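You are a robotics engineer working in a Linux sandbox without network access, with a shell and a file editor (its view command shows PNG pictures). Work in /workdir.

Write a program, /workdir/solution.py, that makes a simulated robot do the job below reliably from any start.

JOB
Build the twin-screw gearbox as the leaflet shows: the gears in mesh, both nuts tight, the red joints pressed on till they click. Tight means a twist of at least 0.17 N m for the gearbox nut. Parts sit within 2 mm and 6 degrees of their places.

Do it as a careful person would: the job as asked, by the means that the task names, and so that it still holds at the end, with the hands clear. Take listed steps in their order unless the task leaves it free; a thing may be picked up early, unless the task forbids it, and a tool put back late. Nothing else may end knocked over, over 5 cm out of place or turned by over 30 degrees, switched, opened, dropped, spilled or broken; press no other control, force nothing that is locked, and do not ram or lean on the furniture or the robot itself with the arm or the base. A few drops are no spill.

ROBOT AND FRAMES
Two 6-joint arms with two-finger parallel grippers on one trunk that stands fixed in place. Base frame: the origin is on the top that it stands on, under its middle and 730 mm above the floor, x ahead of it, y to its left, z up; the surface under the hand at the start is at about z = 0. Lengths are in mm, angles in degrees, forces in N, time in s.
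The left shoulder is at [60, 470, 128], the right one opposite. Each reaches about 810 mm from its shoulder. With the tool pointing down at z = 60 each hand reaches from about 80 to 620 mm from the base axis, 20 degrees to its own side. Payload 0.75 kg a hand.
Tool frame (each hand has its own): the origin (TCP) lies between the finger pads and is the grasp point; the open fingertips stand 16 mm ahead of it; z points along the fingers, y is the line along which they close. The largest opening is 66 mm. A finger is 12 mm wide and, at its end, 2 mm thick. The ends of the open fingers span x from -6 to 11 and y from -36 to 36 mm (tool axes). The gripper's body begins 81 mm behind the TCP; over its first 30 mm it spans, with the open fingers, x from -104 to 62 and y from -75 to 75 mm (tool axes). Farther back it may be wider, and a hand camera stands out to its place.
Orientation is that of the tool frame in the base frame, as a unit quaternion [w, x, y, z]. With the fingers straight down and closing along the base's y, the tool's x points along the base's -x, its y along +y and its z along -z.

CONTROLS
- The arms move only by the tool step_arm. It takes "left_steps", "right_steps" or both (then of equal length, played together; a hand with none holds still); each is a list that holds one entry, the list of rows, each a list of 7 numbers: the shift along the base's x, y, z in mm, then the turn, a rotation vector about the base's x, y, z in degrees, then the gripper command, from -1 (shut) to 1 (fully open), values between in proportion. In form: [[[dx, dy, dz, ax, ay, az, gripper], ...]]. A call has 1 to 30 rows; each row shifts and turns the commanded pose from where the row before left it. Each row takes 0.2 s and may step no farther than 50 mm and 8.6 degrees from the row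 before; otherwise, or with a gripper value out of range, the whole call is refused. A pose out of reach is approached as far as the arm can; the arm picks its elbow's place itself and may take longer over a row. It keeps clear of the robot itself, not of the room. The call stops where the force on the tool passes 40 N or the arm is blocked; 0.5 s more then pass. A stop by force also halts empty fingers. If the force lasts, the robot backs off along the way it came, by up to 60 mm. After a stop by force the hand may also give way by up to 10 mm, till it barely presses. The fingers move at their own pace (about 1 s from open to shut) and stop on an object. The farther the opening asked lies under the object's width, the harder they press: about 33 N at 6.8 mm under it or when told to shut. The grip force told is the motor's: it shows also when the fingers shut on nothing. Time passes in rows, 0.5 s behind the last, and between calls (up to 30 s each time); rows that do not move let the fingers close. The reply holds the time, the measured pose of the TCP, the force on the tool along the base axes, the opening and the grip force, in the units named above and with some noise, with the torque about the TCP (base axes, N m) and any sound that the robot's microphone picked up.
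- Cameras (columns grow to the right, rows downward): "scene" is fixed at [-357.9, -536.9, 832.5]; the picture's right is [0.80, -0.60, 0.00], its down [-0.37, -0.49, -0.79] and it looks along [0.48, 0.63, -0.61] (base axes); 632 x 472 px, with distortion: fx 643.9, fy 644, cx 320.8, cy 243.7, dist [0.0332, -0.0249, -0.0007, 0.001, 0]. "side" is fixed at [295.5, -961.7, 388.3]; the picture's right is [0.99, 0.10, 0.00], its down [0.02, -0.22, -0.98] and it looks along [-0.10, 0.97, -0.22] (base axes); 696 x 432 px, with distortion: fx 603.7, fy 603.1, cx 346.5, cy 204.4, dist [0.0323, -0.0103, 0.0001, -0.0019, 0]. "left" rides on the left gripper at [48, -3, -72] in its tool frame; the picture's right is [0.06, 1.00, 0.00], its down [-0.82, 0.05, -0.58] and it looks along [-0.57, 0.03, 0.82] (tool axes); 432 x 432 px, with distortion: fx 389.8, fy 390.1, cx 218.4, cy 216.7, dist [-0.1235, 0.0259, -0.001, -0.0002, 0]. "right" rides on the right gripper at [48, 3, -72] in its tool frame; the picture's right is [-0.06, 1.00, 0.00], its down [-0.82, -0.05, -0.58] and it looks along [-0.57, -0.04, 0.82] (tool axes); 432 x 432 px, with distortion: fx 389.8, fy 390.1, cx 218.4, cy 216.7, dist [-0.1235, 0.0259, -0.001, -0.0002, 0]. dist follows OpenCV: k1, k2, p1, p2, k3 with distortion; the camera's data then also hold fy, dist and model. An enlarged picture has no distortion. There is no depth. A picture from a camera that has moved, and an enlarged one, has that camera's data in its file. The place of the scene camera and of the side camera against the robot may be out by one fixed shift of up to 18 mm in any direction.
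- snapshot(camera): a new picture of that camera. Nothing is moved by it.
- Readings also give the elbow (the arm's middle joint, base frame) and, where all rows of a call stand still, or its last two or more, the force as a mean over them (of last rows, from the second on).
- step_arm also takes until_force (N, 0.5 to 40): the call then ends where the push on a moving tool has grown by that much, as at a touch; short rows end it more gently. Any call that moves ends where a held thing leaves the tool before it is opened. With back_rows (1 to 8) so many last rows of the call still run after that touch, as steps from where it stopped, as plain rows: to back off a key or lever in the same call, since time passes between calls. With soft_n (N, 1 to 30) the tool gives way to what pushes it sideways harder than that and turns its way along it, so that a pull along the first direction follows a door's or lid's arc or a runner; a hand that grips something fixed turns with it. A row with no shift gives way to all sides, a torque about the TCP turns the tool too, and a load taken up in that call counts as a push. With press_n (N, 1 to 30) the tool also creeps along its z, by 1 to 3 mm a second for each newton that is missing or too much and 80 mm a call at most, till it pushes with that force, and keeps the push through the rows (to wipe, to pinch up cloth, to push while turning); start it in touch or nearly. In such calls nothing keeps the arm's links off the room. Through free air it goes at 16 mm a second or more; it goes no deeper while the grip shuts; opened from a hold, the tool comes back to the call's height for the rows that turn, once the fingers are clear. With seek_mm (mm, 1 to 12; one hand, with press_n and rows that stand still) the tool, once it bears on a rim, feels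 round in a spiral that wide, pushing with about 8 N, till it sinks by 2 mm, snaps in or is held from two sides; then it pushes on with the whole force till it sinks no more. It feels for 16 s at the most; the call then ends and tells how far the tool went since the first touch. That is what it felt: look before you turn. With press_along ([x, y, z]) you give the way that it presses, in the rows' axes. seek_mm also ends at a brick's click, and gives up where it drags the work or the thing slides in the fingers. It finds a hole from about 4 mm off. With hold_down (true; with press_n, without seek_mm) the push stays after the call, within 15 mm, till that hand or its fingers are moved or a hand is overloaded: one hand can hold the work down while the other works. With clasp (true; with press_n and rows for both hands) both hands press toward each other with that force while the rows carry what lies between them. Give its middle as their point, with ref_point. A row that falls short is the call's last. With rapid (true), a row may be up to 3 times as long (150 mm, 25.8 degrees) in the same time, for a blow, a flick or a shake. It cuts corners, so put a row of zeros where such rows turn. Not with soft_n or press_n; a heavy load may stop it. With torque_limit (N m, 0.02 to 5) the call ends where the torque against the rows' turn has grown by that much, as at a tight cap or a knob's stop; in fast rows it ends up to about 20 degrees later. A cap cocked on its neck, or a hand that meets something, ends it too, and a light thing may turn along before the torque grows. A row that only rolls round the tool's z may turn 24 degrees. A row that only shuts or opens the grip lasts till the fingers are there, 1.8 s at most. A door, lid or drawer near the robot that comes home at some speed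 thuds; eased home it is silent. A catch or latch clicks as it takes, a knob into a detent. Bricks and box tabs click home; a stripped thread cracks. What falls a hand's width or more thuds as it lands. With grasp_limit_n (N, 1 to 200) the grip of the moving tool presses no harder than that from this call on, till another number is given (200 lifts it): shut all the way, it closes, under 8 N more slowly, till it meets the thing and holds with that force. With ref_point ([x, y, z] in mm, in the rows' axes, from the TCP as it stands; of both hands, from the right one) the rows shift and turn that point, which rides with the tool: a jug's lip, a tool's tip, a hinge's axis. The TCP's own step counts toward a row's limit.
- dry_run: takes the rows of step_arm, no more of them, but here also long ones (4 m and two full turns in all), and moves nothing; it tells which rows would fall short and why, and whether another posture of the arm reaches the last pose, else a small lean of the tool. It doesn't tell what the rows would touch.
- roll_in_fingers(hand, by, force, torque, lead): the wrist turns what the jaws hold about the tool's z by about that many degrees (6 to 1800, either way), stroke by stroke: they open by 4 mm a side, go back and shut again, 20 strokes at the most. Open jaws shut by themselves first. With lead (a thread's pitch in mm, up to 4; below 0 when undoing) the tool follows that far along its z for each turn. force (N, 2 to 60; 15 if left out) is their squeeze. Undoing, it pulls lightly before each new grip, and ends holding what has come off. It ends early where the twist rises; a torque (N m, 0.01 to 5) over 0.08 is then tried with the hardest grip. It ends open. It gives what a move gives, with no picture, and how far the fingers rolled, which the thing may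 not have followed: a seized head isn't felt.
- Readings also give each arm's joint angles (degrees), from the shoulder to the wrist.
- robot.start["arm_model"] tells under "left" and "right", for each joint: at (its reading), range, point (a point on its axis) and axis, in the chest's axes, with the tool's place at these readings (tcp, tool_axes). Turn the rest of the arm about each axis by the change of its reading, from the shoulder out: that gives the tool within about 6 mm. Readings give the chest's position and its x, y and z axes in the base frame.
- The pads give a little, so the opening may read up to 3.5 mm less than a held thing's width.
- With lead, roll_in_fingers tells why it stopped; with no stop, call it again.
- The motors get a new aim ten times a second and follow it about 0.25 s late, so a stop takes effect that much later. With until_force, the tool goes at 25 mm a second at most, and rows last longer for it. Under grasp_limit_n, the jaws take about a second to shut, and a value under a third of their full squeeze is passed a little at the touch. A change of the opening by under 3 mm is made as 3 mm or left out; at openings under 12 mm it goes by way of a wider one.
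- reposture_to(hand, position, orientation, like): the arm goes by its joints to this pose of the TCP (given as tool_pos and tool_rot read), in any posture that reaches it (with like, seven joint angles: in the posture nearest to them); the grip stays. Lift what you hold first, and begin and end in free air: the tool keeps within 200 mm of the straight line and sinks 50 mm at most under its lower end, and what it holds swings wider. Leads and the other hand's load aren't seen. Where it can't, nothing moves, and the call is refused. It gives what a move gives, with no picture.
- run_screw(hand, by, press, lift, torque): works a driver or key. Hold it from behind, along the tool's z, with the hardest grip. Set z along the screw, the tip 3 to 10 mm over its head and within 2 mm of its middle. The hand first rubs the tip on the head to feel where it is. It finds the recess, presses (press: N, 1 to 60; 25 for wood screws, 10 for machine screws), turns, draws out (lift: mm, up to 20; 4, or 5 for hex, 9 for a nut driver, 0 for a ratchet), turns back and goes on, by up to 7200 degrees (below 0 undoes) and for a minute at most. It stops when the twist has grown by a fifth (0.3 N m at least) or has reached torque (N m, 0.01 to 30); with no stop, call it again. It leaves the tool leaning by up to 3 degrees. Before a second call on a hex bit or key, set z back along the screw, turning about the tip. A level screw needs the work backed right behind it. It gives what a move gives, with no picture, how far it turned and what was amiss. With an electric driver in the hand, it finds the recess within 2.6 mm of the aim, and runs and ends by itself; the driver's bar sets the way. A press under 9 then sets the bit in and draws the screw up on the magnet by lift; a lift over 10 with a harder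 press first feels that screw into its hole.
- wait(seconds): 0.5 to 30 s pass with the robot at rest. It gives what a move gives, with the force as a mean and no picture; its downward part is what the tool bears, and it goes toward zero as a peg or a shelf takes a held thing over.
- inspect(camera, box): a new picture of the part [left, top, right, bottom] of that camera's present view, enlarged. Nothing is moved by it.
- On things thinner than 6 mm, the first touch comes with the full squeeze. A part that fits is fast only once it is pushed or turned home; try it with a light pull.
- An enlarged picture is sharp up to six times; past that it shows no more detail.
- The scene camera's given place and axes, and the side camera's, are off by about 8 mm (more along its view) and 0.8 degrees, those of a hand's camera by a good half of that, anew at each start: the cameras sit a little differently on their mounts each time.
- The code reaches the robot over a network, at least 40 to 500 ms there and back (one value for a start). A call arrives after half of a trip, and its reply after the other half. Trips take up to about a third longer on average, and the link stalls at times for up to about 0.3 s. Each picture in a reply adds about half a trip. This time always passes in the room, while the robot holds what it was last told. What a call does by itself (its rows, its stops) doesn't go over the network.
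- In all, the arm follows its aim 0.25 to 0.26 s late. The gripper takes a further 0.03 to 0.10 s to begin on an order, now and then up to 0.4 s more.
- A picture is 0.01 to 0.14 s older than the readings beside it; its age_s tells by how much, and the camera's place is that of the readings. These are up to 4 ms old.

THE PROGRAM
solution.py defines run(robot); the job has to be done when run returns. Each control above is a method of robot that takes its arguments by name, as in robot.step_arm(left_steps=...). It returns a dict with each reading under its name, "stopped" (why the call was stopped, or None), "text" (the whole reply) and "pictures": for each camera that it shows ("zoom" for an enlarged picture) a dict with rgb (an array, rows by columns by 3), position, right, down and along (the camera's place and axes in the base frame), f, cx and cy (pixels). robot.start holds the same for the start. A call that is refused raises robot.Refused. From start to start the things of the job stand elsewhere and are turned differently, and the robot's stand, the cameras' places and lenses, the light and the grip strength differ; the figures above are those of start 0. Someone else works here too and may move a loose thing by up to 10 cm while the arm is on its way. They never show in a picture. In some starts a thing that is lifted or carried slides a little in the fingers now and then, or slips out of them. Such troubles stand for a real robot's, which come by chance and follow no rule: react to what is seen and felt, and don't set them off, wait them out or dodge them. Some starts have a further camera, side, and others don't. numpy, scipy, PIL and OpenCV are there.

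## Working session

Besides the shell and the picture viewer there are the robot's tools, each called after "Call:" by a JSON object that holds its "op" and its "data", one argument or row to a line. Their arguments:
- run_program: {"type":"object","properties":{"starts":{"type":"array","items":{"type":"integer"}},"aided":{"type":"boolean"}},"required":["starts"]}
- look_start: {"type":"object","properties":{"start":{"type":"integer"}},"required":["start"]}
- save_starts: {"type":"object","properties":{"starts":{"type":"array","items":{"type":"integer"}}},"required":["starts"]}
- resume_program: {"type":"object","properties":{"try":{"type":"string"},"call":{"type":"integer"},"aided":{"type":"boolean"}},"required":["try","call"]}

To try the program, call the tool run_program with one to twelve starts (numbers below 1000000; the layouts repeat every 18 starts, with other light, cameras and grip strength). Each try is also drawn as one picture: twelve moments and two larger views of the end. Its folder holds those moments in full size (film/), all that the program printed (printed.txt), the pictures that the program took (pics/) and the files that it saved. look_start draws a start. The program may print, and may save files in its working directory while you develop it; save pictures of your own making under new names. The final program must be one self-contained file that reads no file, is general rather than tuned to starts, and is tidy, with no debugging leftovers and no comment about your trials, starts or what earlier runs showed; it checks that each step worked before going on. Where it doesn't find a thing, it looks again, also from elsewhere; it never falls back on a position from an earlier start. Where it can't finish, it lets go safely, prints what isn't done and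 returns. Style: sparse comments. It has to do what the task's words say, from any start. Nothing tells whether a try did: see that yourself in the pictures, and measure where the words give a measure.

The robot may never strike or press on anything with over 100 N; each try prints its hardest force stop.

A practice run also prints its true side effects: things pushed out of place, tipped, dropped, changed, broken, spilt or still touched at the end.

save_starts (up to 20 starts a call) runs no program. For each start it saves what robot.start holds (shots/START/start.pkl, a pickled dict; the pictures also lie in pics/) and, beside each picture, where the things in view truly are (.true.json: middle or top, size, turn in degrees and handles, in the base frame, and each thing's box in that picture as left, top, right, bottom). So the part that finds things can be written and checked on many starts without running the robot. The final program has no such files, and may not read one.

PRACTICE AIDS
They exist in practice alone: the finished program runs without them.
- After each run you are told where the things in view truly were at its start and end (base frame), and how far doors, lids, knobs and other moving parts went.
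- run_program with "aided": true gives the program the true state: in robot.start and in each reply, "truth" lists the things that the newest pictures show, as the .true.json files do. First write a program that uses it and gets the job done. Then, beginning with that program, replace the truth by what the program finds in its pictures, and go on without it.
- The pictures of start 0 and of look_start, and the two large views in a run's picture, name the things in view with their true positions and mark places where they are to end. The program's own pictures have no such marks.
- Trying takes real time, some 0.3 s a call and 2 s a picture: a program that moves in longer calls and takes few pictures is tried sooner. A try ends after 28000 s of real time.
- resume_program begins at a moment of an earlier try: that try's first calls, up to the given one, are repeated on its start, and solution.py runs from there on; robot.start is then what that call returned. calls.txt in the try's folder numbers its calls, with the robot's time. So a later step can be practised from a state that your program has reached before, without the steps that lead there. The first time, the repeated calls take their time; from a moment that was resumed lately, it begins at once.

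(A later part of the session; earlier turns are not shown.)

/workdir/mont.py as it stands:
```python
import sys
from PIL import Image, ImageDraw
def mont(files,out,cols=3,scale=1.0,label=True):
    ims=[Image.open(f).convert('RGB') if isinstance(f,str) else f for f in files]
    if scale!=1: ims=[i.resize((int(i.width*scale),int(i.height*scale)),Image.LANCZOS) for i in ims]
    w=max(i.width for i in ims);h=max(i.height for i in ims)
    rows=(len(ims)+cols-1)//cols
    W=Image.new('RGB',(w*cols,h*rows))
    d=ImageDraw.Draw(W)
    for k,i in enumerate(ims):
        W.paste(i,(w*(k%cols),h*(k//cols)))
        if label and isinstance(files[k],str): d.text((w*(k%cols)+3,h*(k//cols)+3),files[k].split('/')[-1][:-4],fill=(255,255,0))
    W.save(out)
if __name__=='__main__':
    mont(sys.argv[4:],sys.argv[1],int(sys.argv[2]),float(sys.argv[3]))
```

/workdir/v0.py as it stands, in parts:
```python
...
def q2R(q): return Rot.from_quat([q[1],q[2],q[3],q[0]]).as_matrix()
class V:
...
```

View /workdir/pics/m.png

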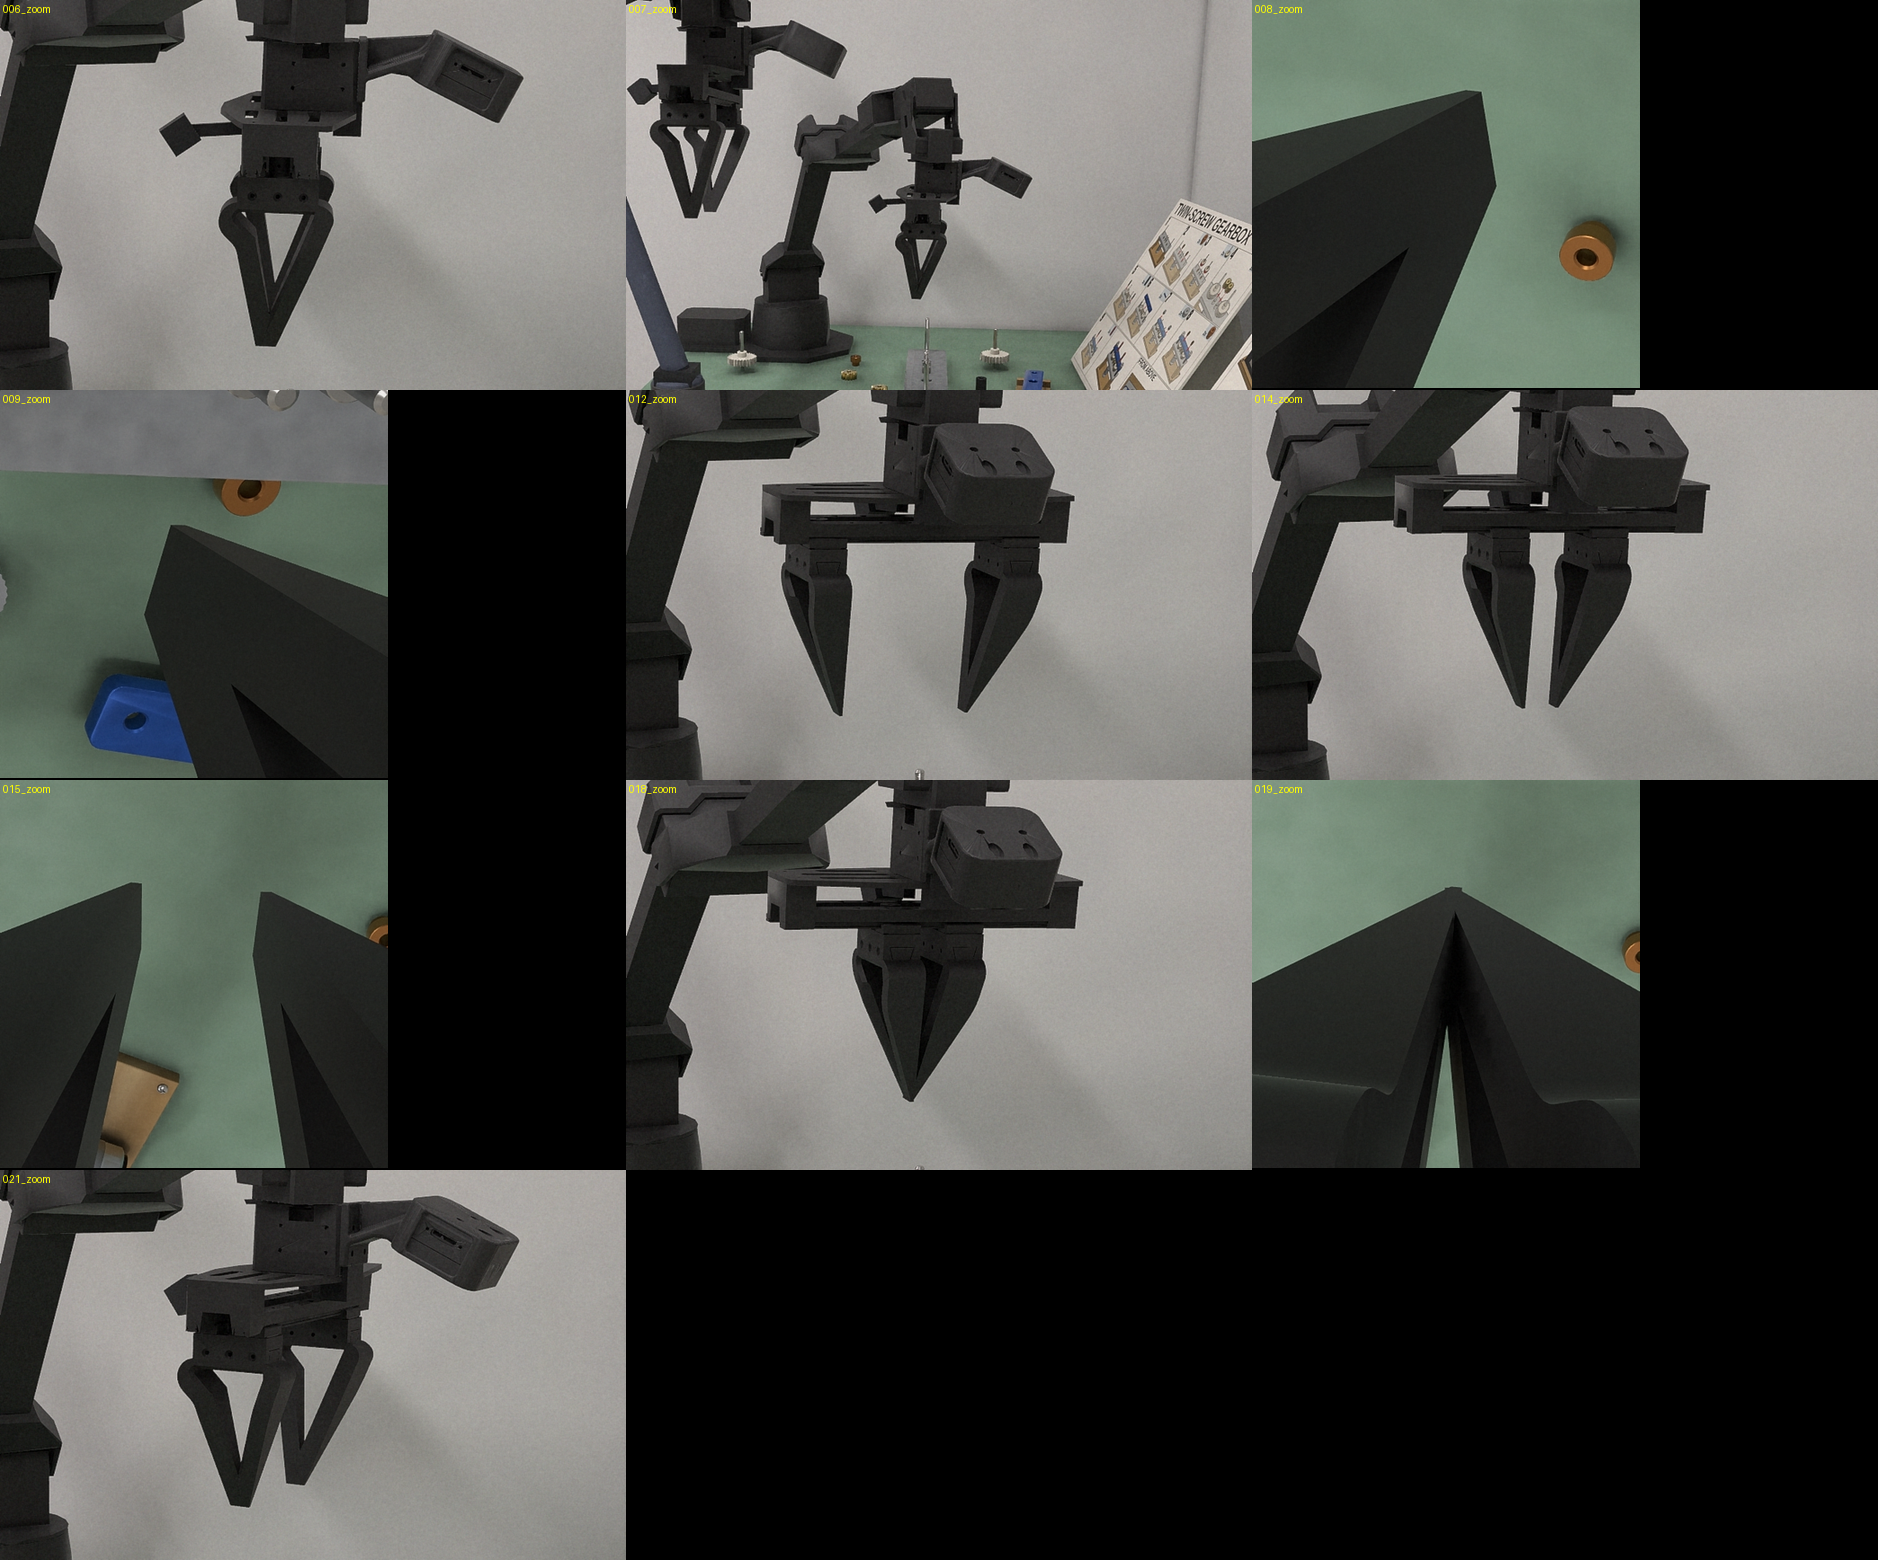

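View /workdir/pics/m2.png

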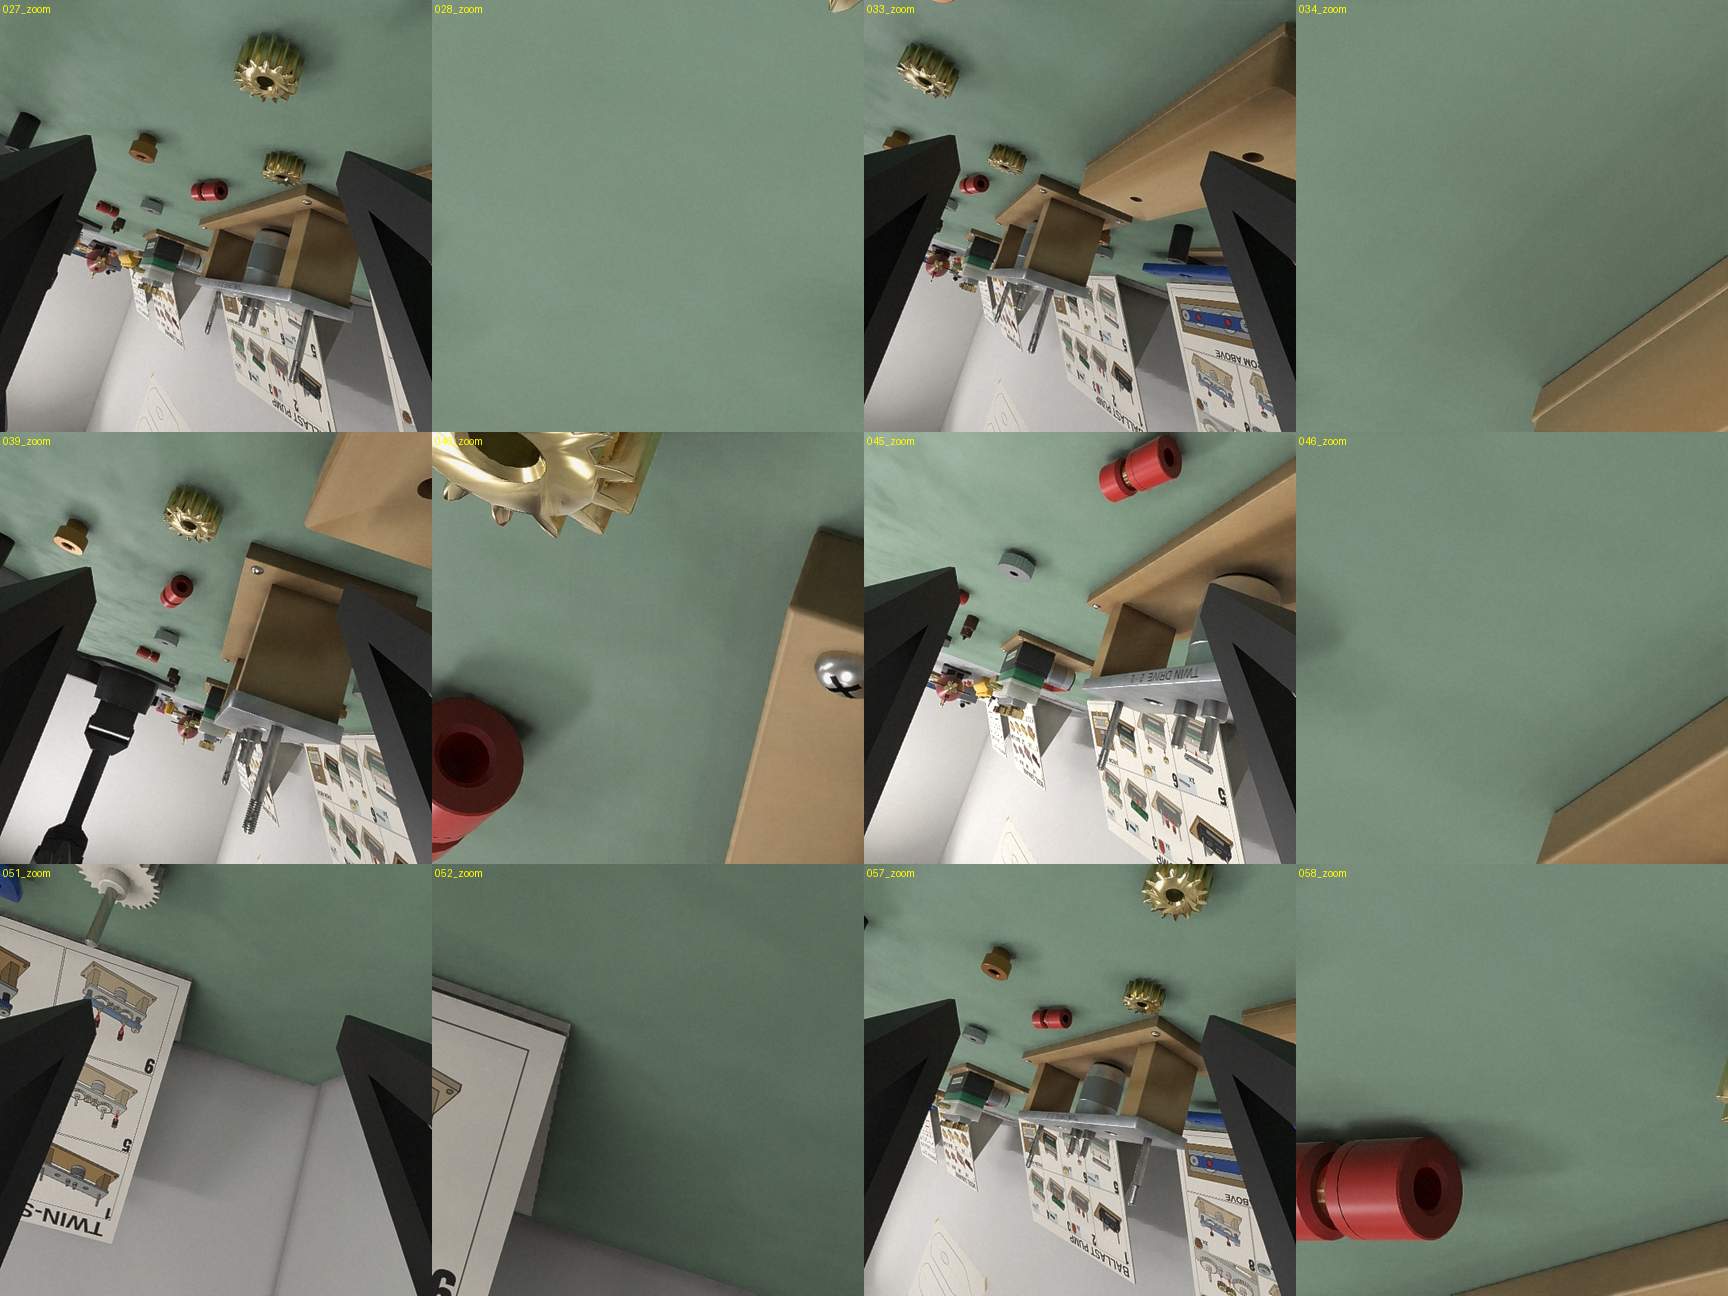

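```bash
cd /workdir
cat > t6.py <<'E'
from v0 import *
from PIL import Image
from mont import mont
log=pickle.load(open('runs/006_start0/log.pkl','rb'))
for e in log:
    if e[0]=='move' and e[4]['stopped']: print(e[4]['text'])
st=pickle.load(open('shots/0/start.pkl','rb'));v=V(st['pictures']['scene'])
def floor(v,u,z=0):
    d=v.R@np.r_[(np.array(u)-v.c)/v.f,1];return (v.t+d*(z-v.t[2])/d[2]).round()
print('corner',floor(v,(393,133)),floor(v,(93,250)),floor(v,(255,470)),floor(v,(631,245)),'leaflet',floor(v,(387,191)),floor(v,(530,282)),'mast',floor(v,(312,425)))
def mask(rgb): return (rgb[...,1].astype(int)<75)&(np.ptp(rgb,axis=2)<22)
def tipcorners(rgb,side):
    pass
pics=[e for e in log if e[0]=='pic' and e[1]=='left'][:3]
def ray(e,u):
    v=V(e[3]['pictures']['zoom']);r=e[3] if 'left_tool_pos' in e[3] else e[4];R=q2R(r['left_tool_rot']);d=R.T@v.R@np.r_[(np.array(u)-v.c)/v.f,1]
    return R.T@(v.t-r['left_tool_pos']),d,r['left_gripper_width']
s=1/.9
for name,l,r_,l2,r2 in[('front',(1481-1252,92),(171,525-390),(141,884-780),(261,892-780)),('back',(1496-1252,186),(145,615-390),(141,948-780),(253,955-780))]:
    rs=[ray(pics[0],np.array(l)*s),ray(pics[1],np.array(r_)*s),ray(pics[2],np.array(l2)*s),ray(pics[2],np.array(r2)*s)]
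    A=[];b=[]
    for (o,d,w),sg in zip(rs,(-1,1,-1,1)):
        d=d/np.linalg.norm(d);Pn=np.eye(3)-np.outer(d,d);A.append(Pn@np.c_[np.eye(3),[0,sg,0]]);b.append(Pn@(o-[0,sg*w/2,0]))
    x,res=np.linalg.lstsq(np.vstack(A),np.concatenate(b))[:2];print(name,x.round(2),res,[r[2] for r in rs],rs[0][0])
ims=[]
for s in range(18):
    st=pickle.load(open(f'shots/{s}/start.pkl','rb'))
    ims.append(Image.fromarray(st['pictures']['left']['rgb'][90:230]))
mont(ims,'pics/m.png',3)
E
python3 t6.py
```

```text
clock: 65.1
left_tool_pos: [148.1, 313.7, 214.5]
left_tool_rot: [0.203, 0.456, 0.826, -0.262]
left_contact_force: [0.4, -1.9, -0.8]
left_ft_torque: [-0.15, -0.1, 0.08]
left_gripper_width: 65.9
left_finger_force: 0.0
left_joint angles: [25.9, -57.7, 0.0, 141.6, 32.1, 74.3, -34.7]
left_elbow: [-139.8, 567.0, 339.0]
right_tool_pos: [99.6, -248.9, 330.1]
right_tool_rot: [0.005, 0.0, 1.0, -0.004]
right_contact_force: [-0.3, 0.4, -0.6]
right_ft_torque: [-0.01, 0.01, 0.0]
right_gripper_width: 65.9
right_finger_force: 0.0
right_joint angles: [80.4, -21.9, 0.0, 92.1, -0.6, 110.1, 80.2]
right_elbow: [50.8, -526.0, 428.9]
left joints allow a turn about the tool's z of: [140.0, -210.0]
the left upper arm leant on something, up to 35 N
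chest position: [0.1, 0.0, 128.0]
chest axes: [[1.0, 0.0, 0.0], [0.0, 1.0, 0.0], [0.0, 0.0, 1.0]]
hardest press of base, trunk or arm so far: 33 N
stops so far: 1
stopped in row 11 (left hand): the arm was blocked (upper arm on something outside); the commanded pose is now the measured one
corner [745. 605.   0.] [-104.  596.    0.] [-110.  -47.    0.] [812. -69.   0.] leaflet [539. 397.   0.] [545. -18.  -0.] mast [  3. -33.   0.]
front [ 9.05  0.28 16.35  0.13] [1.66048202] [65.9, 65.9, 16.3, 16.3] [ 47.10871654  -2.59538896 -70.58960818]
back [-0.82  0.29 16.2   0.03] [1.80807092] [65.9, 65.9, 16.3, 16.3] [ 47.10871654  -2.59538896 -70.58960818]
```

View /workdir/pics/m.png

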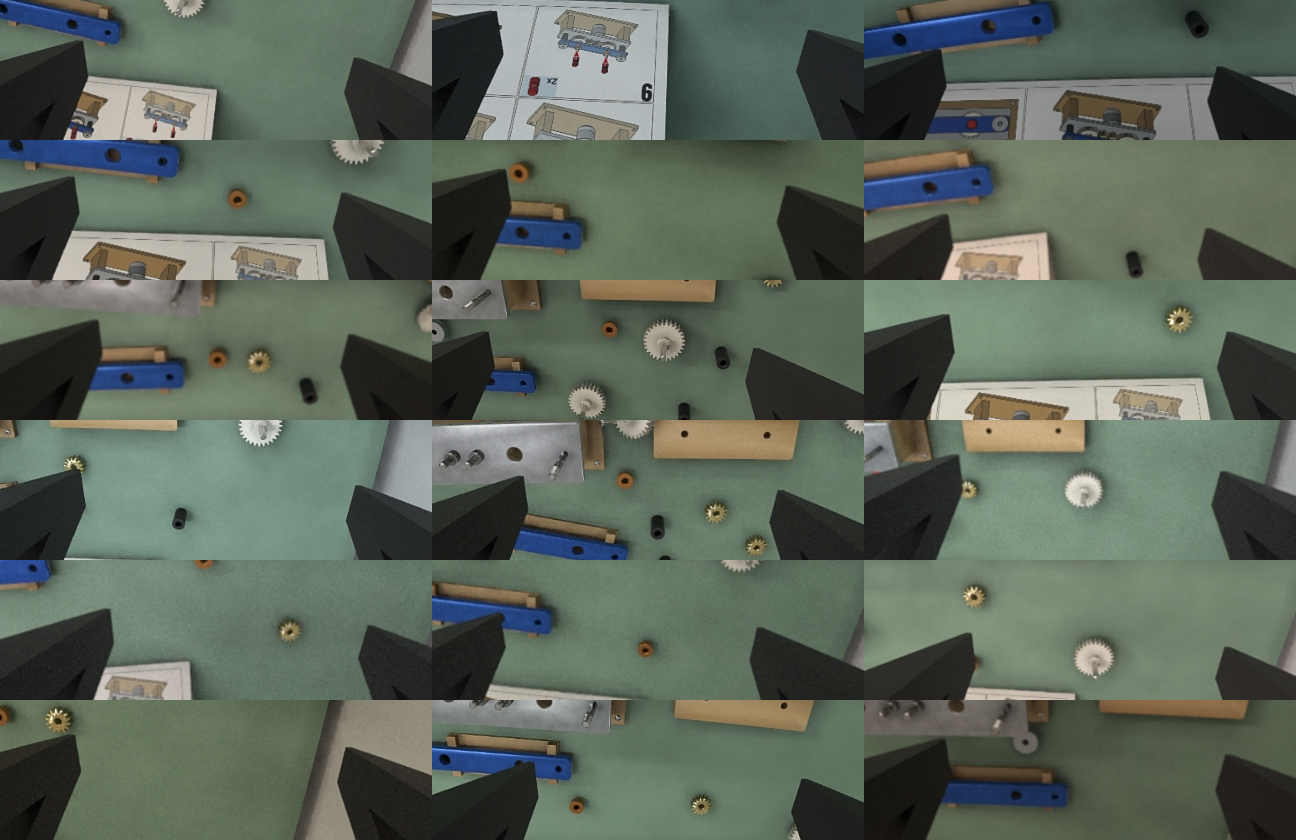

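```bash
cd /workdir
cat > t7.py <<'E'
from v0 import *
np.set_printoptions(suppress=True,linewidth=200,precision=2)
st=pickle.load(open('shots/0/start.pkl','rb'));m=st['arm_model']['left'];JI=[0,1,3,4,5,6]
def fk(q):
    R=np.eye(3);t=np.array([0,0,128.]);ax=[];pt=[]
    for k,j in enumerate(JI):
        a=np.array(m['axis'][j]);p=np.array(m['point'][j]);ax.append(R@a);pt.append(R@p+t)
        r=Rot.from_rotvec(a/np.linalg.norm(a)*(q[k]-m['at'][j]),degrees=True).as_matrix();t=t+R@(p-r@p);R=R@r
    return R@m['tcp']+t,R@np.array(m['tool_axes']).T,np.array(ax),np.array(pt)
def ik(p,R,q):
    q=np.array(q)
    for i in range(8):
        a,b,ax,pt=fk(q);q=q+np.linalg.solve(np.c_[np.cross(ax,a-pt)*np.pi/180,ax].T,np.r_[p-a,Rot.from_matrix(R@b.T).as_rotvec(degrees=True)])
    return q
log=pickle.load(open('runs/004_start0/log.pkl','rb'))
p=np.array(st['left_tool_pos']);R=q2R(st['left_tool_rot']);q0=np.array(st['left_joint angles'])[JI]
D=[]
for e in [e for e in log if e[0]=='move'][:36]:
    for x in e[2]:
        if any(x[:6]): pl,Rl=p,R
        p=p+x[:3];R=Rot.from_rotvec(x[3:6],degrees=True).as_matrix()@R
    q=ik(np.array(e[4]['left_tool_pos']),q2R(e[4]['left_tool_rot']),np.array(e[4]['left_joint angles'])[JI]);c=ik(p,R,q)
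    D.append((c-q,c-ik(pl,Rl,q),q))
for j in range(6):
    o=np.array([d[0][j] for d in D]);s=np.array([d[1][j] for d in D])
    print(j,'+',o[s>.5],'\n  -',o[s<-.5])
print([e[4]['text'][-200:] for e in log if e[0]=='move'][36])
for s in range(18):
    st=pickle.load(open(f'shots/{s}/start.pkl','rb'));v=V(st['pictures']['scene'])
    hsv=cv2.cvtColor(cv2.GaussianBlur(v.rgb,(0,0),1.5),cv2.COLOR_RGB2HSV);g=(hsv[...,0]>33)&(hsv[...,0]<90)&(hsv[...,1]>35)&(hsv[...,2]>50)
    g=cv2.morphologyEx(g.astype(np.uint8),cv2.MORPH_OPEN,np.ones((5,5)));yy,xx=np.nonzero(g)
    d=np.c_[(np.c_[xx,yy]-v.c)/v.f,np.ones(len(xx))]@v.R.T;P=v.t-d*(v.t[2]/d[:,2:])
    print(s,'table x',np.percentile(P[:,0],[.1,99.9]).round(),'ymax',np.percentile(P[:,1],99.7).round(),st['left_elbow'],st['right_elbow'])
E
python3 t7.py
```

```text
0 + [-0.31 -0.16 -0.16 -0.21 -0.33 -0.38 -0.28 -0.42 -0.24  0.17 -0.09  0.43  0.28  0.51  0.24  0.5 ] 
  - [-0.12 -0.76 -0.49 -0.42 -0.45 -0.24 -0.39 -0.17  0.19  0.49  0.49  0.19  0.25  0.41  0.12  0.23]
1 + [ 0.46  0.4  -0.04  0.15 -0.57 -0.13 -0.49 -1.06 -0.11  0.26  0.66  0.11  0.19  0.45 -0.5  -0.33 -0.63 -0.85 -0.57] 
  - [-1.64 -1.18 -1.75 -1.4  -1.47 -0.79 -0.86 -0.8  -0.74 -1.22 -1.6  -1.75 -1.19 -1.7 ]
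2 + [ 0.46  0.31  0.47  0.34  0.13  0.08 -0.23 -0.12 -0.    0.17  0.47  0.45  0.8   0.57  0.4 ] 
  - [-0.74 -0.83 -0.59 -0.91 -0.59 -0.7  -0.2   1.84 -0.68 -1.12 -0.73 -0.93 -0.92 -1.03  0.4  -0.18 -0.16  0.37 -0.11]
3 + [ 0.83  1.24  0.9   1.    0.93  0.6   0.57  0.41  0.52 -0.38 -0.61 -0.62 -0.69 -0.51 -0.3  -0.57 -0.56 -0.41] 
  - [ 0.34  0.44  0.33  0.5   0.41  0.38  0.27 -0.42 -0.13 -0.74 -0.87 -0.78 -0.58 -0.57]
4 + [ 0.13  0.42 -0.27 -0.22 -0.46 -1.12  0.21  0.51  1.18  0.52  0.63  0.46 -0.16 -0.68 -0.49 -1.07 -0.76] 
  - [-0.09 -0.1  -0.6  -0.61 -0.61 -0.51 -0.59 -0.55  0.14  0.17 -0.2  -0.68 -0.75 -0.95 -1.35 -1.34 -0.74]
5 + [-0.31 -0.1  -0.09 -0.26 -0.33 -0.09 -0.33 -0.22 -0.25  0.18 -0.5   0.13  0.7   0.62  0.84  0.55  0.41  0.54] 
  - [-0.04 -0.97 -0.54 -0.67 -0.6  -0.13 -0.49 -0.04  0.2   0.38  0.66  0.48  0.24  0.11 -0.05  0.42 -0.13]
0.0]
right_elbow: [18.0, -470.0, 430.9]
left joints allow a turn about the tool's z of: [80.0, -270.0]
chest position: [0.1, 0.0, 128.0]
chest axes: [[1.0, 0.0, 0.0], [0.0, 1.0, 0.0], [0.0, 0.0, 1.0]]
0 table x [-104.  728.] ymax 589.0 [29.0, 476.0, 432.0] [18.0, -470.0, 430.9]
1 table x [-92. 591.] ymax 583.0 [120.0, 458.0, 428.2] [152.9, -295.0, 361.0]
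2 table x [-177.  551.] ymax 598.0 [95.0, 443.1, 431.1] [163.1, -271.1, 335.9]
3 table x [-157.  662.] ymax 550.0 [124.8, 391.0, 416.0] [168.0, -325.9, 375.1]
4 table x [-75. 678.] ymax 516.0 [113.1, 426.0, 425.9] [144.9, -315.7, 378.0]
5 table x [-57. 769.] ymax 554.0 [103.0, 446.9, 430.1] [18.1, -469.9, 431.1]
6 table x [-84. 781.] ymax 581.0 [120.1, 397.9, 419.1] [152.0, -298.0, 364.0]
7 table x [-66. 766.] ymax 566.0 [61.9, 468.1, 433.7] [17.9, -469.9, 431.0]
8 table x [-178.  650.] ymax 592.0 [78.0, 455.9, 433.0] [17.8, -470.1, 430.9]
9 table x [-89. 738.] ymax 537.0 [27.9, 478.8, 432.1] [18.1, -469.8, 431.0]
10 table x [-41. 781.] ymax 544.0 [93.0, 431.0, 430.0] [147.2, -311.1, 373.8]
11 table x [-82. 748.] ymax 531.0 [28.0, 486.9, 431.9] [17.9, -470.1, 430.9]
12 table x [-75. 764.] ymax 573.0 [101.1, 451.0, 430.8] [156.9, -285.9, 352.9]
13 table x [-79. 767.] ymax 654.0 [39.0, 474.9, 433.2] [18.1, -469.9, 431.0]
14 table x [-69. 758.] ymax 553.0 [78.2, 458.9, 433.1] [18.0, -470.0, 431.1]
15 table x [-69. 761.] ymax 570.0 [73.9, 469.2, 434.0] [18.0, -470.1, 430.9]
16 table x [-67. 788.] ymax 774.0 [20.9, 483.1, 430.9] [18.1, -470.1, 431.0]
17 table x [-78. 734.] ymax 539.0 [90.0, 435.9, 430.0] [167.0, -263.0, 326.0]
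```

```bash
mkdir -p /workdir/src /workdir/old; cd /workdir; mv t[1-7].py old/; cat > src/a_geometry.py <<'E'
"""Builds the twin-screw gearbox in the order of its leaflet.

Poses are 4 x 4 matrices; twists are [x, y, z in mm, rotation vector in degrees].
"""
import itertools
from collections import namedtuple

import cv2
import numpy as np
from scipy.spatial import ConvexHull, cKDTree
from scipy.spatial.transform import Rotation

RAD = np.pi / 180
X, Y, Z = np.eye(3)


class Failed(Exception):
    """A step did not work."""


# ---------------------------------------------------------------- geometry

def norm(v):
    return float(np.linalg.norm(v))


def unit(v):
    return np.asarray(v, float) / max(norm(v), 1e-12)


def wrap(angle, period=360):
    return (angle + period / 2) % period - period / 2


def angle_between(a, b):
    return np.arccos(np.clip(unit(a) @ unit(b), -1, 1)) / RAD


def pose(rotation=np.eye(3), position=(0, 0, 0)):
    T = np.eye(4)
    T[:3, :3], T[:3, 3] = rotation, position
    return T


def shift(*position):
    return pose(position=np.ravel(position))


def turn(axis, angle=1.0, about=(0, 0, 0)):
    R = cv2.Rodrigues(np.asarray(axis, float) * angle * RAD)[0]
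    return pose(R, about - R @ about)


def inv(T):
    return pose(T[:3, :3].T, -T[:3, :3].T @ T[:3, 3])


def apply(T, points):
    return np.asarray(points, float) @ T[:3, :3].T + T[:3, 3]


def motion(twist, about):
    return shift(twist[:3]) @ turn(twist[3:], about=about)


def moved(T, twist):
    return motion(twist, T[:3, 3]) @ T


def difference(A, B):
    """The twist that takes B to A."""
    return np.r_[A[:3, 3] - B[:3, 3], Rotation.from_matrix(A[:3, :3] @ B[:3, :3].T).as_rotvec() / RAD]


def aligned(T, axis):
    """T with its z turned the shortest way onto axis."""
    normal = np.cross(T[:3, 2], axis)
    normal = unit(normal) if norm(normal) > 1e-9 else T[:3, 0]
    return turn(normal, angle_between(T[:3, 2], axis), T[:3, 3]) @ T


def heading(v):
    return np.arctan2(v[1], v[0]) / RAD


def spread(mm, degrees, frame=np.eye(4)):
    """Standard deviations along and about the axes of a frame, as columns of twists."""
    sd = np.r_[np.broadcast_to(mm, 3), np.broadcast_to(degrees, 3)]
    return (np.kron(np.eye(2), frame[:3, :3]) * sd)[:, sd > 0]


DOWN = turn(Y, 180)


E
cat > src/b_vision.py <<'E'
# ---------------------------------------------------------------- fitting shapes to pictures

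def hull(corners):
    return np.unique(ConvexHull(corners).equations.round(6), axis=0)


def box_corners(low, high):
    return np.array(list(itertools.product(*zip(low, high))), float)


class Shape:
    """Visible edges (lines, rings, rod outlines) and the solids (rods, drums, blocks) that hide them.

    A ring is (x, y, z, radius, depth under the face); rods and drums are (x, y, z0, z1, radius).
    """

    def __init__(self, lines=(), rings=(), rods=(), drums=(), blocks=()):
        self.lines = np.array(lines, float).reshape(-1, 2, 3)
        self.rings, self.rods = list(rings), list(rods)
        self.drums = list(rods) + list(drums)
        self.blocks = [hull(corners) for corners in blocks]

    def edges(self, eye, scale):
        """Points on the edges, their tangents and their depths under a face; scale is px per mm at 1 mm."""
        lines = list(self.lines)
        for x, y, z0, z1, r in self.rods:
            facing = np.arctan2(eye[1] - y, eye[0] - x)
            half = np.arccos(min(1, r / max(np.hypot(eye[0] - x, eye[1] - y), 1e-6)))
            for a in (facing - half, facing + half):
                lines.append(np.array([[x + r * np.cos(a), y + r * np.sin(a), z] for z in (z0, z1)]))
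        out = []
        for a, b in lines:
            ray = (a + b) / 2 - eye
            n = int(np.clip(norm(np.cross(b - a, ray)) * scale / (ray @ ray), 1, 250))
            out.append(np.c_[a + np.outer((np.arange(n) + 0.5) / n, b - a), np.tile(unit(b - a), (n, 1)), np.zeros(n)])
        for x, y, z, r, depth in self.rings:
            n = int(np.clip(2 * np.pi * r * scale / norm(eye - (x, y, z)), 8, 200))
            a = np.arange(n) * 2 * np.pi / n
            out.append(np.c_[x + r * np.cos(a), y + r * np.sin(a), z + 0 * a, -np.sin(a), np.cos(a), 0 * a, depth + 0 * a])
        out = np.vstack(out)
        return out[:, :3], out[:, 3:6], out[:, 6]

    def hides(self, points, eye, margin):
        """Which points lie behind the solids, these grown by margin."""
        d = eye - points + 1e-7
        hidden = np.zeros(len(points), bool)
        for x, y, z0, z1, r in self.drums:
            p = points[:, :2] - (x, y)
            a, b = (d[:, :2] ** 2).sum(1), (p * d[:, :2]).sum(1)
            disc = b * b - a * ((p * p).sum(1) - (r + margin) ** 2)
            root = np.sqrt(np.maximum(disc, 0))
            ends = (np.array([[z0 - margin], [z1 + margin]]) - points[:, 2]) / d[:, 2]
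            enter, leave = np.maximum((-b - root) / a, ends.min(0)), np.minimum((-b + root) / a, ends.max(0))
            hidden |= (enter < leave) & (leave > 0) & (enter < 1)
        for planes in self.blocks:
            rate = d @ planes[:, :3].T + 1e-12
            t = (margin - planes[:, 3] - points @ planes[:, :3].T) / rate
            hidden |= np.where(rate < 0, t, 0).max(1).clip(0) < np.where(rate > 0, t, 1).min(1).clip(None, 1)
        return hidden


Body = namedtuple('Body', 'shape pose')
Fit = namedtuple('Fit', 'motion score count information')


class View:
    """An undistorted picture with its camera's pose and its oriented edge points."""

    def __init__(self, picture, camera, fingers=()):
        self.rgb, self.camera, self.fingers = picture['rgb'], camera, list(fingers)
        self.f, self.centre = picture['f'], np.array([picture['cx'], picture['cy']])
        self.size = np.array(self.rgb.shape[1::-1])
        self.find_edges()

    def find_edges(self):
        image = cv2.GaussianBlur(self.rgb.astype(np.float32), (0, 0), 0.9)
        image += 0.6 * (cv2.GaussianBlur(image, (0, 0), 0.7) - cv2.GaussianBlur(image.mean(2), (0, 0), 0.7)[..., None])
        gx, gy = cv2.Scharr(image, -1, 1, 0) / 32, cv2.Scharr(image, -1, 0, 1) / 32
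        a, b = (gx * gx - gy * gy).sum(2), 2 * (gx * gy).sum(2)
        strength, angle = np.sqrt(np.hypot(a, b)), np.arctan2(b, a) / 2
        floor = max(1.6, 2.8 * np.percentile(strength, 35))
        grid = np.mgrid[:self.size[1], :self.size[0]][::-1].astype(np.float32)
        step = np.array([np.cos(angle), np.sin(angle)])
        before, after = (cv2.remap(strength, *(grid + s * step), cv2.INTER_LINEAR) for s in (-1, 1))
        peak = (strength > floor) & (strength >= before) & (strength > after)
        peak[:2], peak[-2:], peak[:, :2], peak[:, -2:] = False, False, False, False
        offset = 0.5 * (before - after)[peak] / (before - 2 * strength + after)[peak]
        self.points = (grid[:, peak] + offset * step[:, peak]).T
        self.normals = step[:, peak].T
        self.weights = strength[peak] ** 2 / (strength[peak] ** 2 + (1.5 * floor) ** 2)
        self.trees = {}

    def project(self, points):
        q = (points - self.camera[:3, 3]) @ self.camera[:3, :3]
        return q[..., :2] / np.maximum(q[..., 2:], 1) * self.f + self.centre

    def rays(self, pixels):
        q = (np.asarray(pixels) - self.centre) / self.f
        return np.concatenate([q, np.ones_like(q[..., :1])], -1) @ self.camera[:3, :3].T

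    def on_plane(self, pixels, height):
        d, eye = self.rays(pixels), self.camera[:3, 3]
        return eye + d * (height - eye[2]) / np.minimum(d[..., 2:], -1e-3)

    def inside(self, pixels, border=3):
        return ((pixels > border) & (pixels < self.size - 1 - border)).all(-1)

    def hidden(self, points, bodies, margin=-0.15):
        out = np.zeros(len(points), bool)
        for shape, T in bodies:
            out |= shape.hides(apply(inv(T), points), apply(inv(T), self.camera[:3, 3]), margin)
        return out

    def outline(self, bodies, others=(), border=3):
        """The bodies' edge points that this picture should show, with their tangents."""
        out = []
        for shape, T in bodies:
            points, tangents, depth = shape.edges(apply(inv(T), self.camera[:3, 3]), self.f / 4)
            out.append(np.c_[apply(T, points), tangents @ T[:3, :3].T, apply(T, points + np.outer(depth, Z))])
        out = np.vstack(out)
        out = out[self.inside(self.project(out[:, :3]), border)]
        out = out[~self.hidden(out[:, 6:], [*bodies, *others, *self.fingers])]
        out = out[np.linspace(0, len(out) - 1, min(len(out), 700)).astype(int)]
        return out[:, :3], out[:, 3:6]

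    def linearise(self, points, tangents, about):
        """Pixels, edge normals, and the pixels' rates for a twist about a point."""
        R = self.camera[:3, :3]
        q = (points - self.camera[:3, 3]) @ R
        depth = np.maximum(q[:, 2:], 1)
        rate = (R.T[:2] - (q[:, :2] / depth)[..., None] * R[:, 2]) * (self.f / depth)[..., None]
        along = np.einsum('nij,nj->ni', rate, tangents)
        normals = along[:, ::-1] * (-1, 1) / (np.linalg.norm(along, axis=1, keepdims=True) + 1e-9)
        rate = np.concatenate([rate, np.cross((points - about)[:, None], rate) * RAD], 2)
        return q[:, :2] / depth * self.f + self.centre, normals, rate

    def match(self, pixels, normals, sigma):
        """For each model point: how far off the like-turned edges near it lie, and how well they support it."""
        def key(p, n):
            return np.c_[p, (2 + 2 * sigma) * np.c_[n[:, 0] ** 2 - n[:, 1] ** 2, 2 * n[:, 0] * n[:, 1]]]
        if len(self.points) < 10:
            return np.zeros(len(pixels)), np.zeros(len(pixels))
        if sigma not in self.trees:
            self.trees[sigma] = cKDTree(key(self.points, self.normals))
        distance, near = self.trees[sigma].query(key(pixels, normals), 4, distance_upper_bound=3 * sigma + 2)
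        near = near % len(self.points)
        offset = ((self.points[near] - pixels[:, None]) * normals[:, None]).sum(2)
        weight = self.weights[near] * np.exp(-0.5 * ((offset / sigma) ** 2 + (distance / (1.5 * sigma + 1.5)) ** 2))
        return (weight * offset).sum(1) / (weight.sum(1) + 1e-9), weight.max(1)

    def best_shifts(self, pixels, normals, covariance, blur, count):
        """The shifts in the picture at which most model points come to lie on like-turned edges."""
        cell, bins = max(1.0, blur / 1.5), 8
        reach = np.minimum(3.2 * np.sqrt(np.diag(covariance)) / cell + 1, 90).astype(int)
        width, height = (self.size / cell).astype(int) + 2
        maps = np.zeros((bins, height, width), np.float32)
        place = np.rint(self.points / cell).astype(int)
        turned = np.arctan2(self.normals[:, 1], self.normals[:, 0]) / np.pi * bins
        for side in (0, 1):
            np.maximum.at(maps, ((np.floor(turned).astype(int) + side) % bins, place[:, 1], place[:, 0]), self.weights)
        maps = np.array([cv2.GaussianBlur(cv2.dilate(m, np.ones((2, 2))), (0, 0), 1.2) for m in maps])
        maps = np.pad(maps - maps.mean(0), ((0, 0), (2 * reach[1],) * 2, (2 * reach[0],) * 2))
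        score = np.zeros(2 * reach[::-1] + 1)
        turned = np.rint(np.arctan2(normals[:, 1], normals[:, 0]) / np.pi * bins).astype(int) % bins
        for (u, v), k in zip(np.rint(pixels / cell + 0.5).astype(int) + reach, turned):
            patch = maps[k, max(v, 0):v + score.shape[0], max(u, 0):u + score.shape[1]]
            if patch.shape == score.shape:
                score += patch
        shifts = (np.mgrid[:score.shape[0], :score.shape[1]][::-1].transpose(1, 2, 0) - reach) * cell
        score *= np.exp(-0.02 * (shifts @ np.linalg.inv(covariance) * shifts).sum(2))
        peaks = score >= cv2.dilate(score, np.ones((5, 5)))
        return shifts[peaks][np.argsort(-score[peaks])[:count]]


def fit(views, bodies, modes, others=(), about=None, tries=8):
    """The rigid motion, within the spread `modes`, that lays the bodies' edges on those in the pictures."""
    about = bodies[0].pose[:3, 3] if about is None else about
    random, k = np.random.default_rng(0), modes.shape[1]

    def outlines(a, border=3):
        M = motion(modes @ a, about)
        return [apply_back(inv(M), *v.outline([Body(s, M @ T) for s, T in bodies], others, border)) for v in views]

    def apply_back(M, points, tangents):
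        return apply(M, points), tangents @ M[:3, :3].T

    def descend(a, samples, sigmas):
        for sigma in sigmas:
            M, centre = motion(modes @ a, about), about + (modes @ a)[:3]
            H, g, support = np.zeros((6, 6)), np.zeros(6), []
            for view, sample in zip(views, samples):
                pixels, normals, rate = view.linearise(*apply_back(M, *sample), centre)
                offset, weight = view.match(pixels, normals, sigma)
                J = np.einsum('ni,nij->nj', normals, rate)
                H += (J.T * weight) @ J / (4 * sigma ** 2)
                g += (J.T * weight) @ offset / (4 * sigma ** 2)
                support.append(weight)
            step = np.linalg.solve(modes.T @ H @ modes + np.eye(k), modes.T @ g - a)
            a = a + step * (1.4 if sigma > 1 else 1)
        return a, np.concatenate(support), H

    starts, first, samples = [np.zeros(k)], 2.0, outlines(np.zeros(k), -60)
    lead = int(np.argmax([len(points) for points, _ in samples]))
    if len(samples[lead][0]) < 8:
        return Fit(np.eye(4), 0.0, 0, np.zeros((6, 6)))
    pixels, normals, rate = views[lead].linearise(*samples[lead], about)
    mean = rate.mean(0) @ modes
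    covariance = mean @ mean.T + np.eye(2)
    gain = mean.T @ np.linalg.inv(covariance)
    free = np.eye(k) - gain @ mean
    rest = np.sqrt((((rate @ modes - mean) @ free) ** 2).sum((1, 2)).mean())
    first = float(np.clip(np.round(rest * 0.6), 2, 6))
    for n, offset in enumerate(views[lead].best_shifts(pixels, normals, covariance, first, 3)):
        starts.append(gain @ offset)
        starts += [gain @ offset + free @ random.normal(size=k) for _ in range(tries // (1 + 2 * n) * (rest > 1))]
    schedule = [first] * 3 + [s for s in (4.0, 3.0, 3.0, 2.0, 2.0) if s < first] + [1.4, 1.4, 1.0, 1.0]
    found = [descend(a, samples, schedule) for a in starts]
    found.sort(key=lambda f: 0.5 * f[0] @ f[0] - 0.5 * f[1].sum())
    a = found[0][0]
    for sigmas in ([1.4, 1.0, 1.0], [0.7] * 3):
        a, support, H = descend(a, outlines(a), sigmas)
    return Fit(motion(modes @ a, about), float(support.mean()) if len(support) else 0.0, len(support), H)


E
cat > src/d_arm.py <<'E'
# ---------------------------------------------------------------- arms

JOINTS = [0, 1, 3, 4, 5, 6]


class Linkage:
    """An arm's kinematics as its motors read them."""

    def __init__(self, model, chest):
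        self.rest, self.limits = np.array(model['at'])[JOINTS], np.array(model['range'])[JOINTS]
        self.axes = np.array([unit(model['axis'][j]) for j in JOINTS])
        self.points = np.array(model['point'])[JOINTS] + chest
        left, _, right = np.linalg.svd(np.array(model['tool_axes']).T)
        self.tool = pose(left @ right, np.array(model['tcp']) + chest)

    def chain(self, q):
        """The tool's pose, and each joint's axis and a point on it."""
        T, axes, points = np.eye(4), np.empty((6, 3)), np.empty((6, 3))
        for j in range(6):
            axes[j], points[j] = T[:3, :3] @ self.axes[j], T[:3, :3] @ self.points[j] + T[:3, 3]
            T = T @ turn(self.axes[j], q[j] - self.rest[j], self.points[j])
        return T @ self.tool, axes, points


def joint_twists(T, axes, points):
    return np.c_[np.cross(axes, T[:3, 3] - points) * RAD, axes].T


def solve_joints(chain, target, q):
    """Joint angles near q that give the target pose, or None."""
    scale = np.r_[1, 1, 1, 3, 3, 3]
    for _ in range(30):
        T, axes, points = chain(q)
        error = difference(target, T) * scale
        if norm(error) < 0.01:
            return q
        J = joint_twists(T, axes, points) * scale[:, None]
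        step = np.linalg.solve(J.T @ J + 0.003 * np.eye(6), J.T @ error)
        q = q + step / max(1, abs(step).max() / 20)
    return None


E
cat src/a_geometry.py src/b_vision.py src/d_arm.py > solution.py; cat >> solution.py <<'E'
import pickle
def run(robot):
    h='left';L=Linkage(robot.start['arm_model'][h],[0,0,128]);log=[]
    def read(r):
        w,x,y,z=r[h+'_tool_rot'];T=pose(Rotation.from_quat([x,y,z,w]).as_matrix(),r[h+'_tool_pos'])
        return solve_joints(L.chain,T,np.array(r[h+'_joint angles'])[JOINTS])
    c=read(robot.start)
    def go(c1,tag,n=None,pad=0):
        nonlocal c
        d=difference(L.chain(c1)[0],L.chain(c)[0]);n=n or int(max(1,np.ceil(norm(d[:3])/30),np.ceil(norm(d[3:])/8)))
        r=robot.step_arm(**{h+'_steps':[[[*(d/n).tolist(),1]]*n+[[0]*6+[1]]*pad]});c=c1
        log.append((tag,c.copy(),read(r),r['clock'],r[h+'_contact_force']))
    for P,yaw in(((300,130,165),0),((300,330,100),-90)):
        c0=solve_joints(L.chain,shift(P)@turn(Z,yaw)@DOWN,c);go(c0,'go')
        for amp in [.25]*8+[-.25]*16+[.25]*12:
            go(c+amp*np.ones(6),'sweep')
        for amp in [-2,2,-2,-1,-.5,2,1,.5]:
            go(c+amp*np.ones(6),'jump');go(c,'rest');go(c,'rest',pad=10)
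    pickle.dump(log,open('log.pkl','wb'))
E
```

```text
(no output)
```

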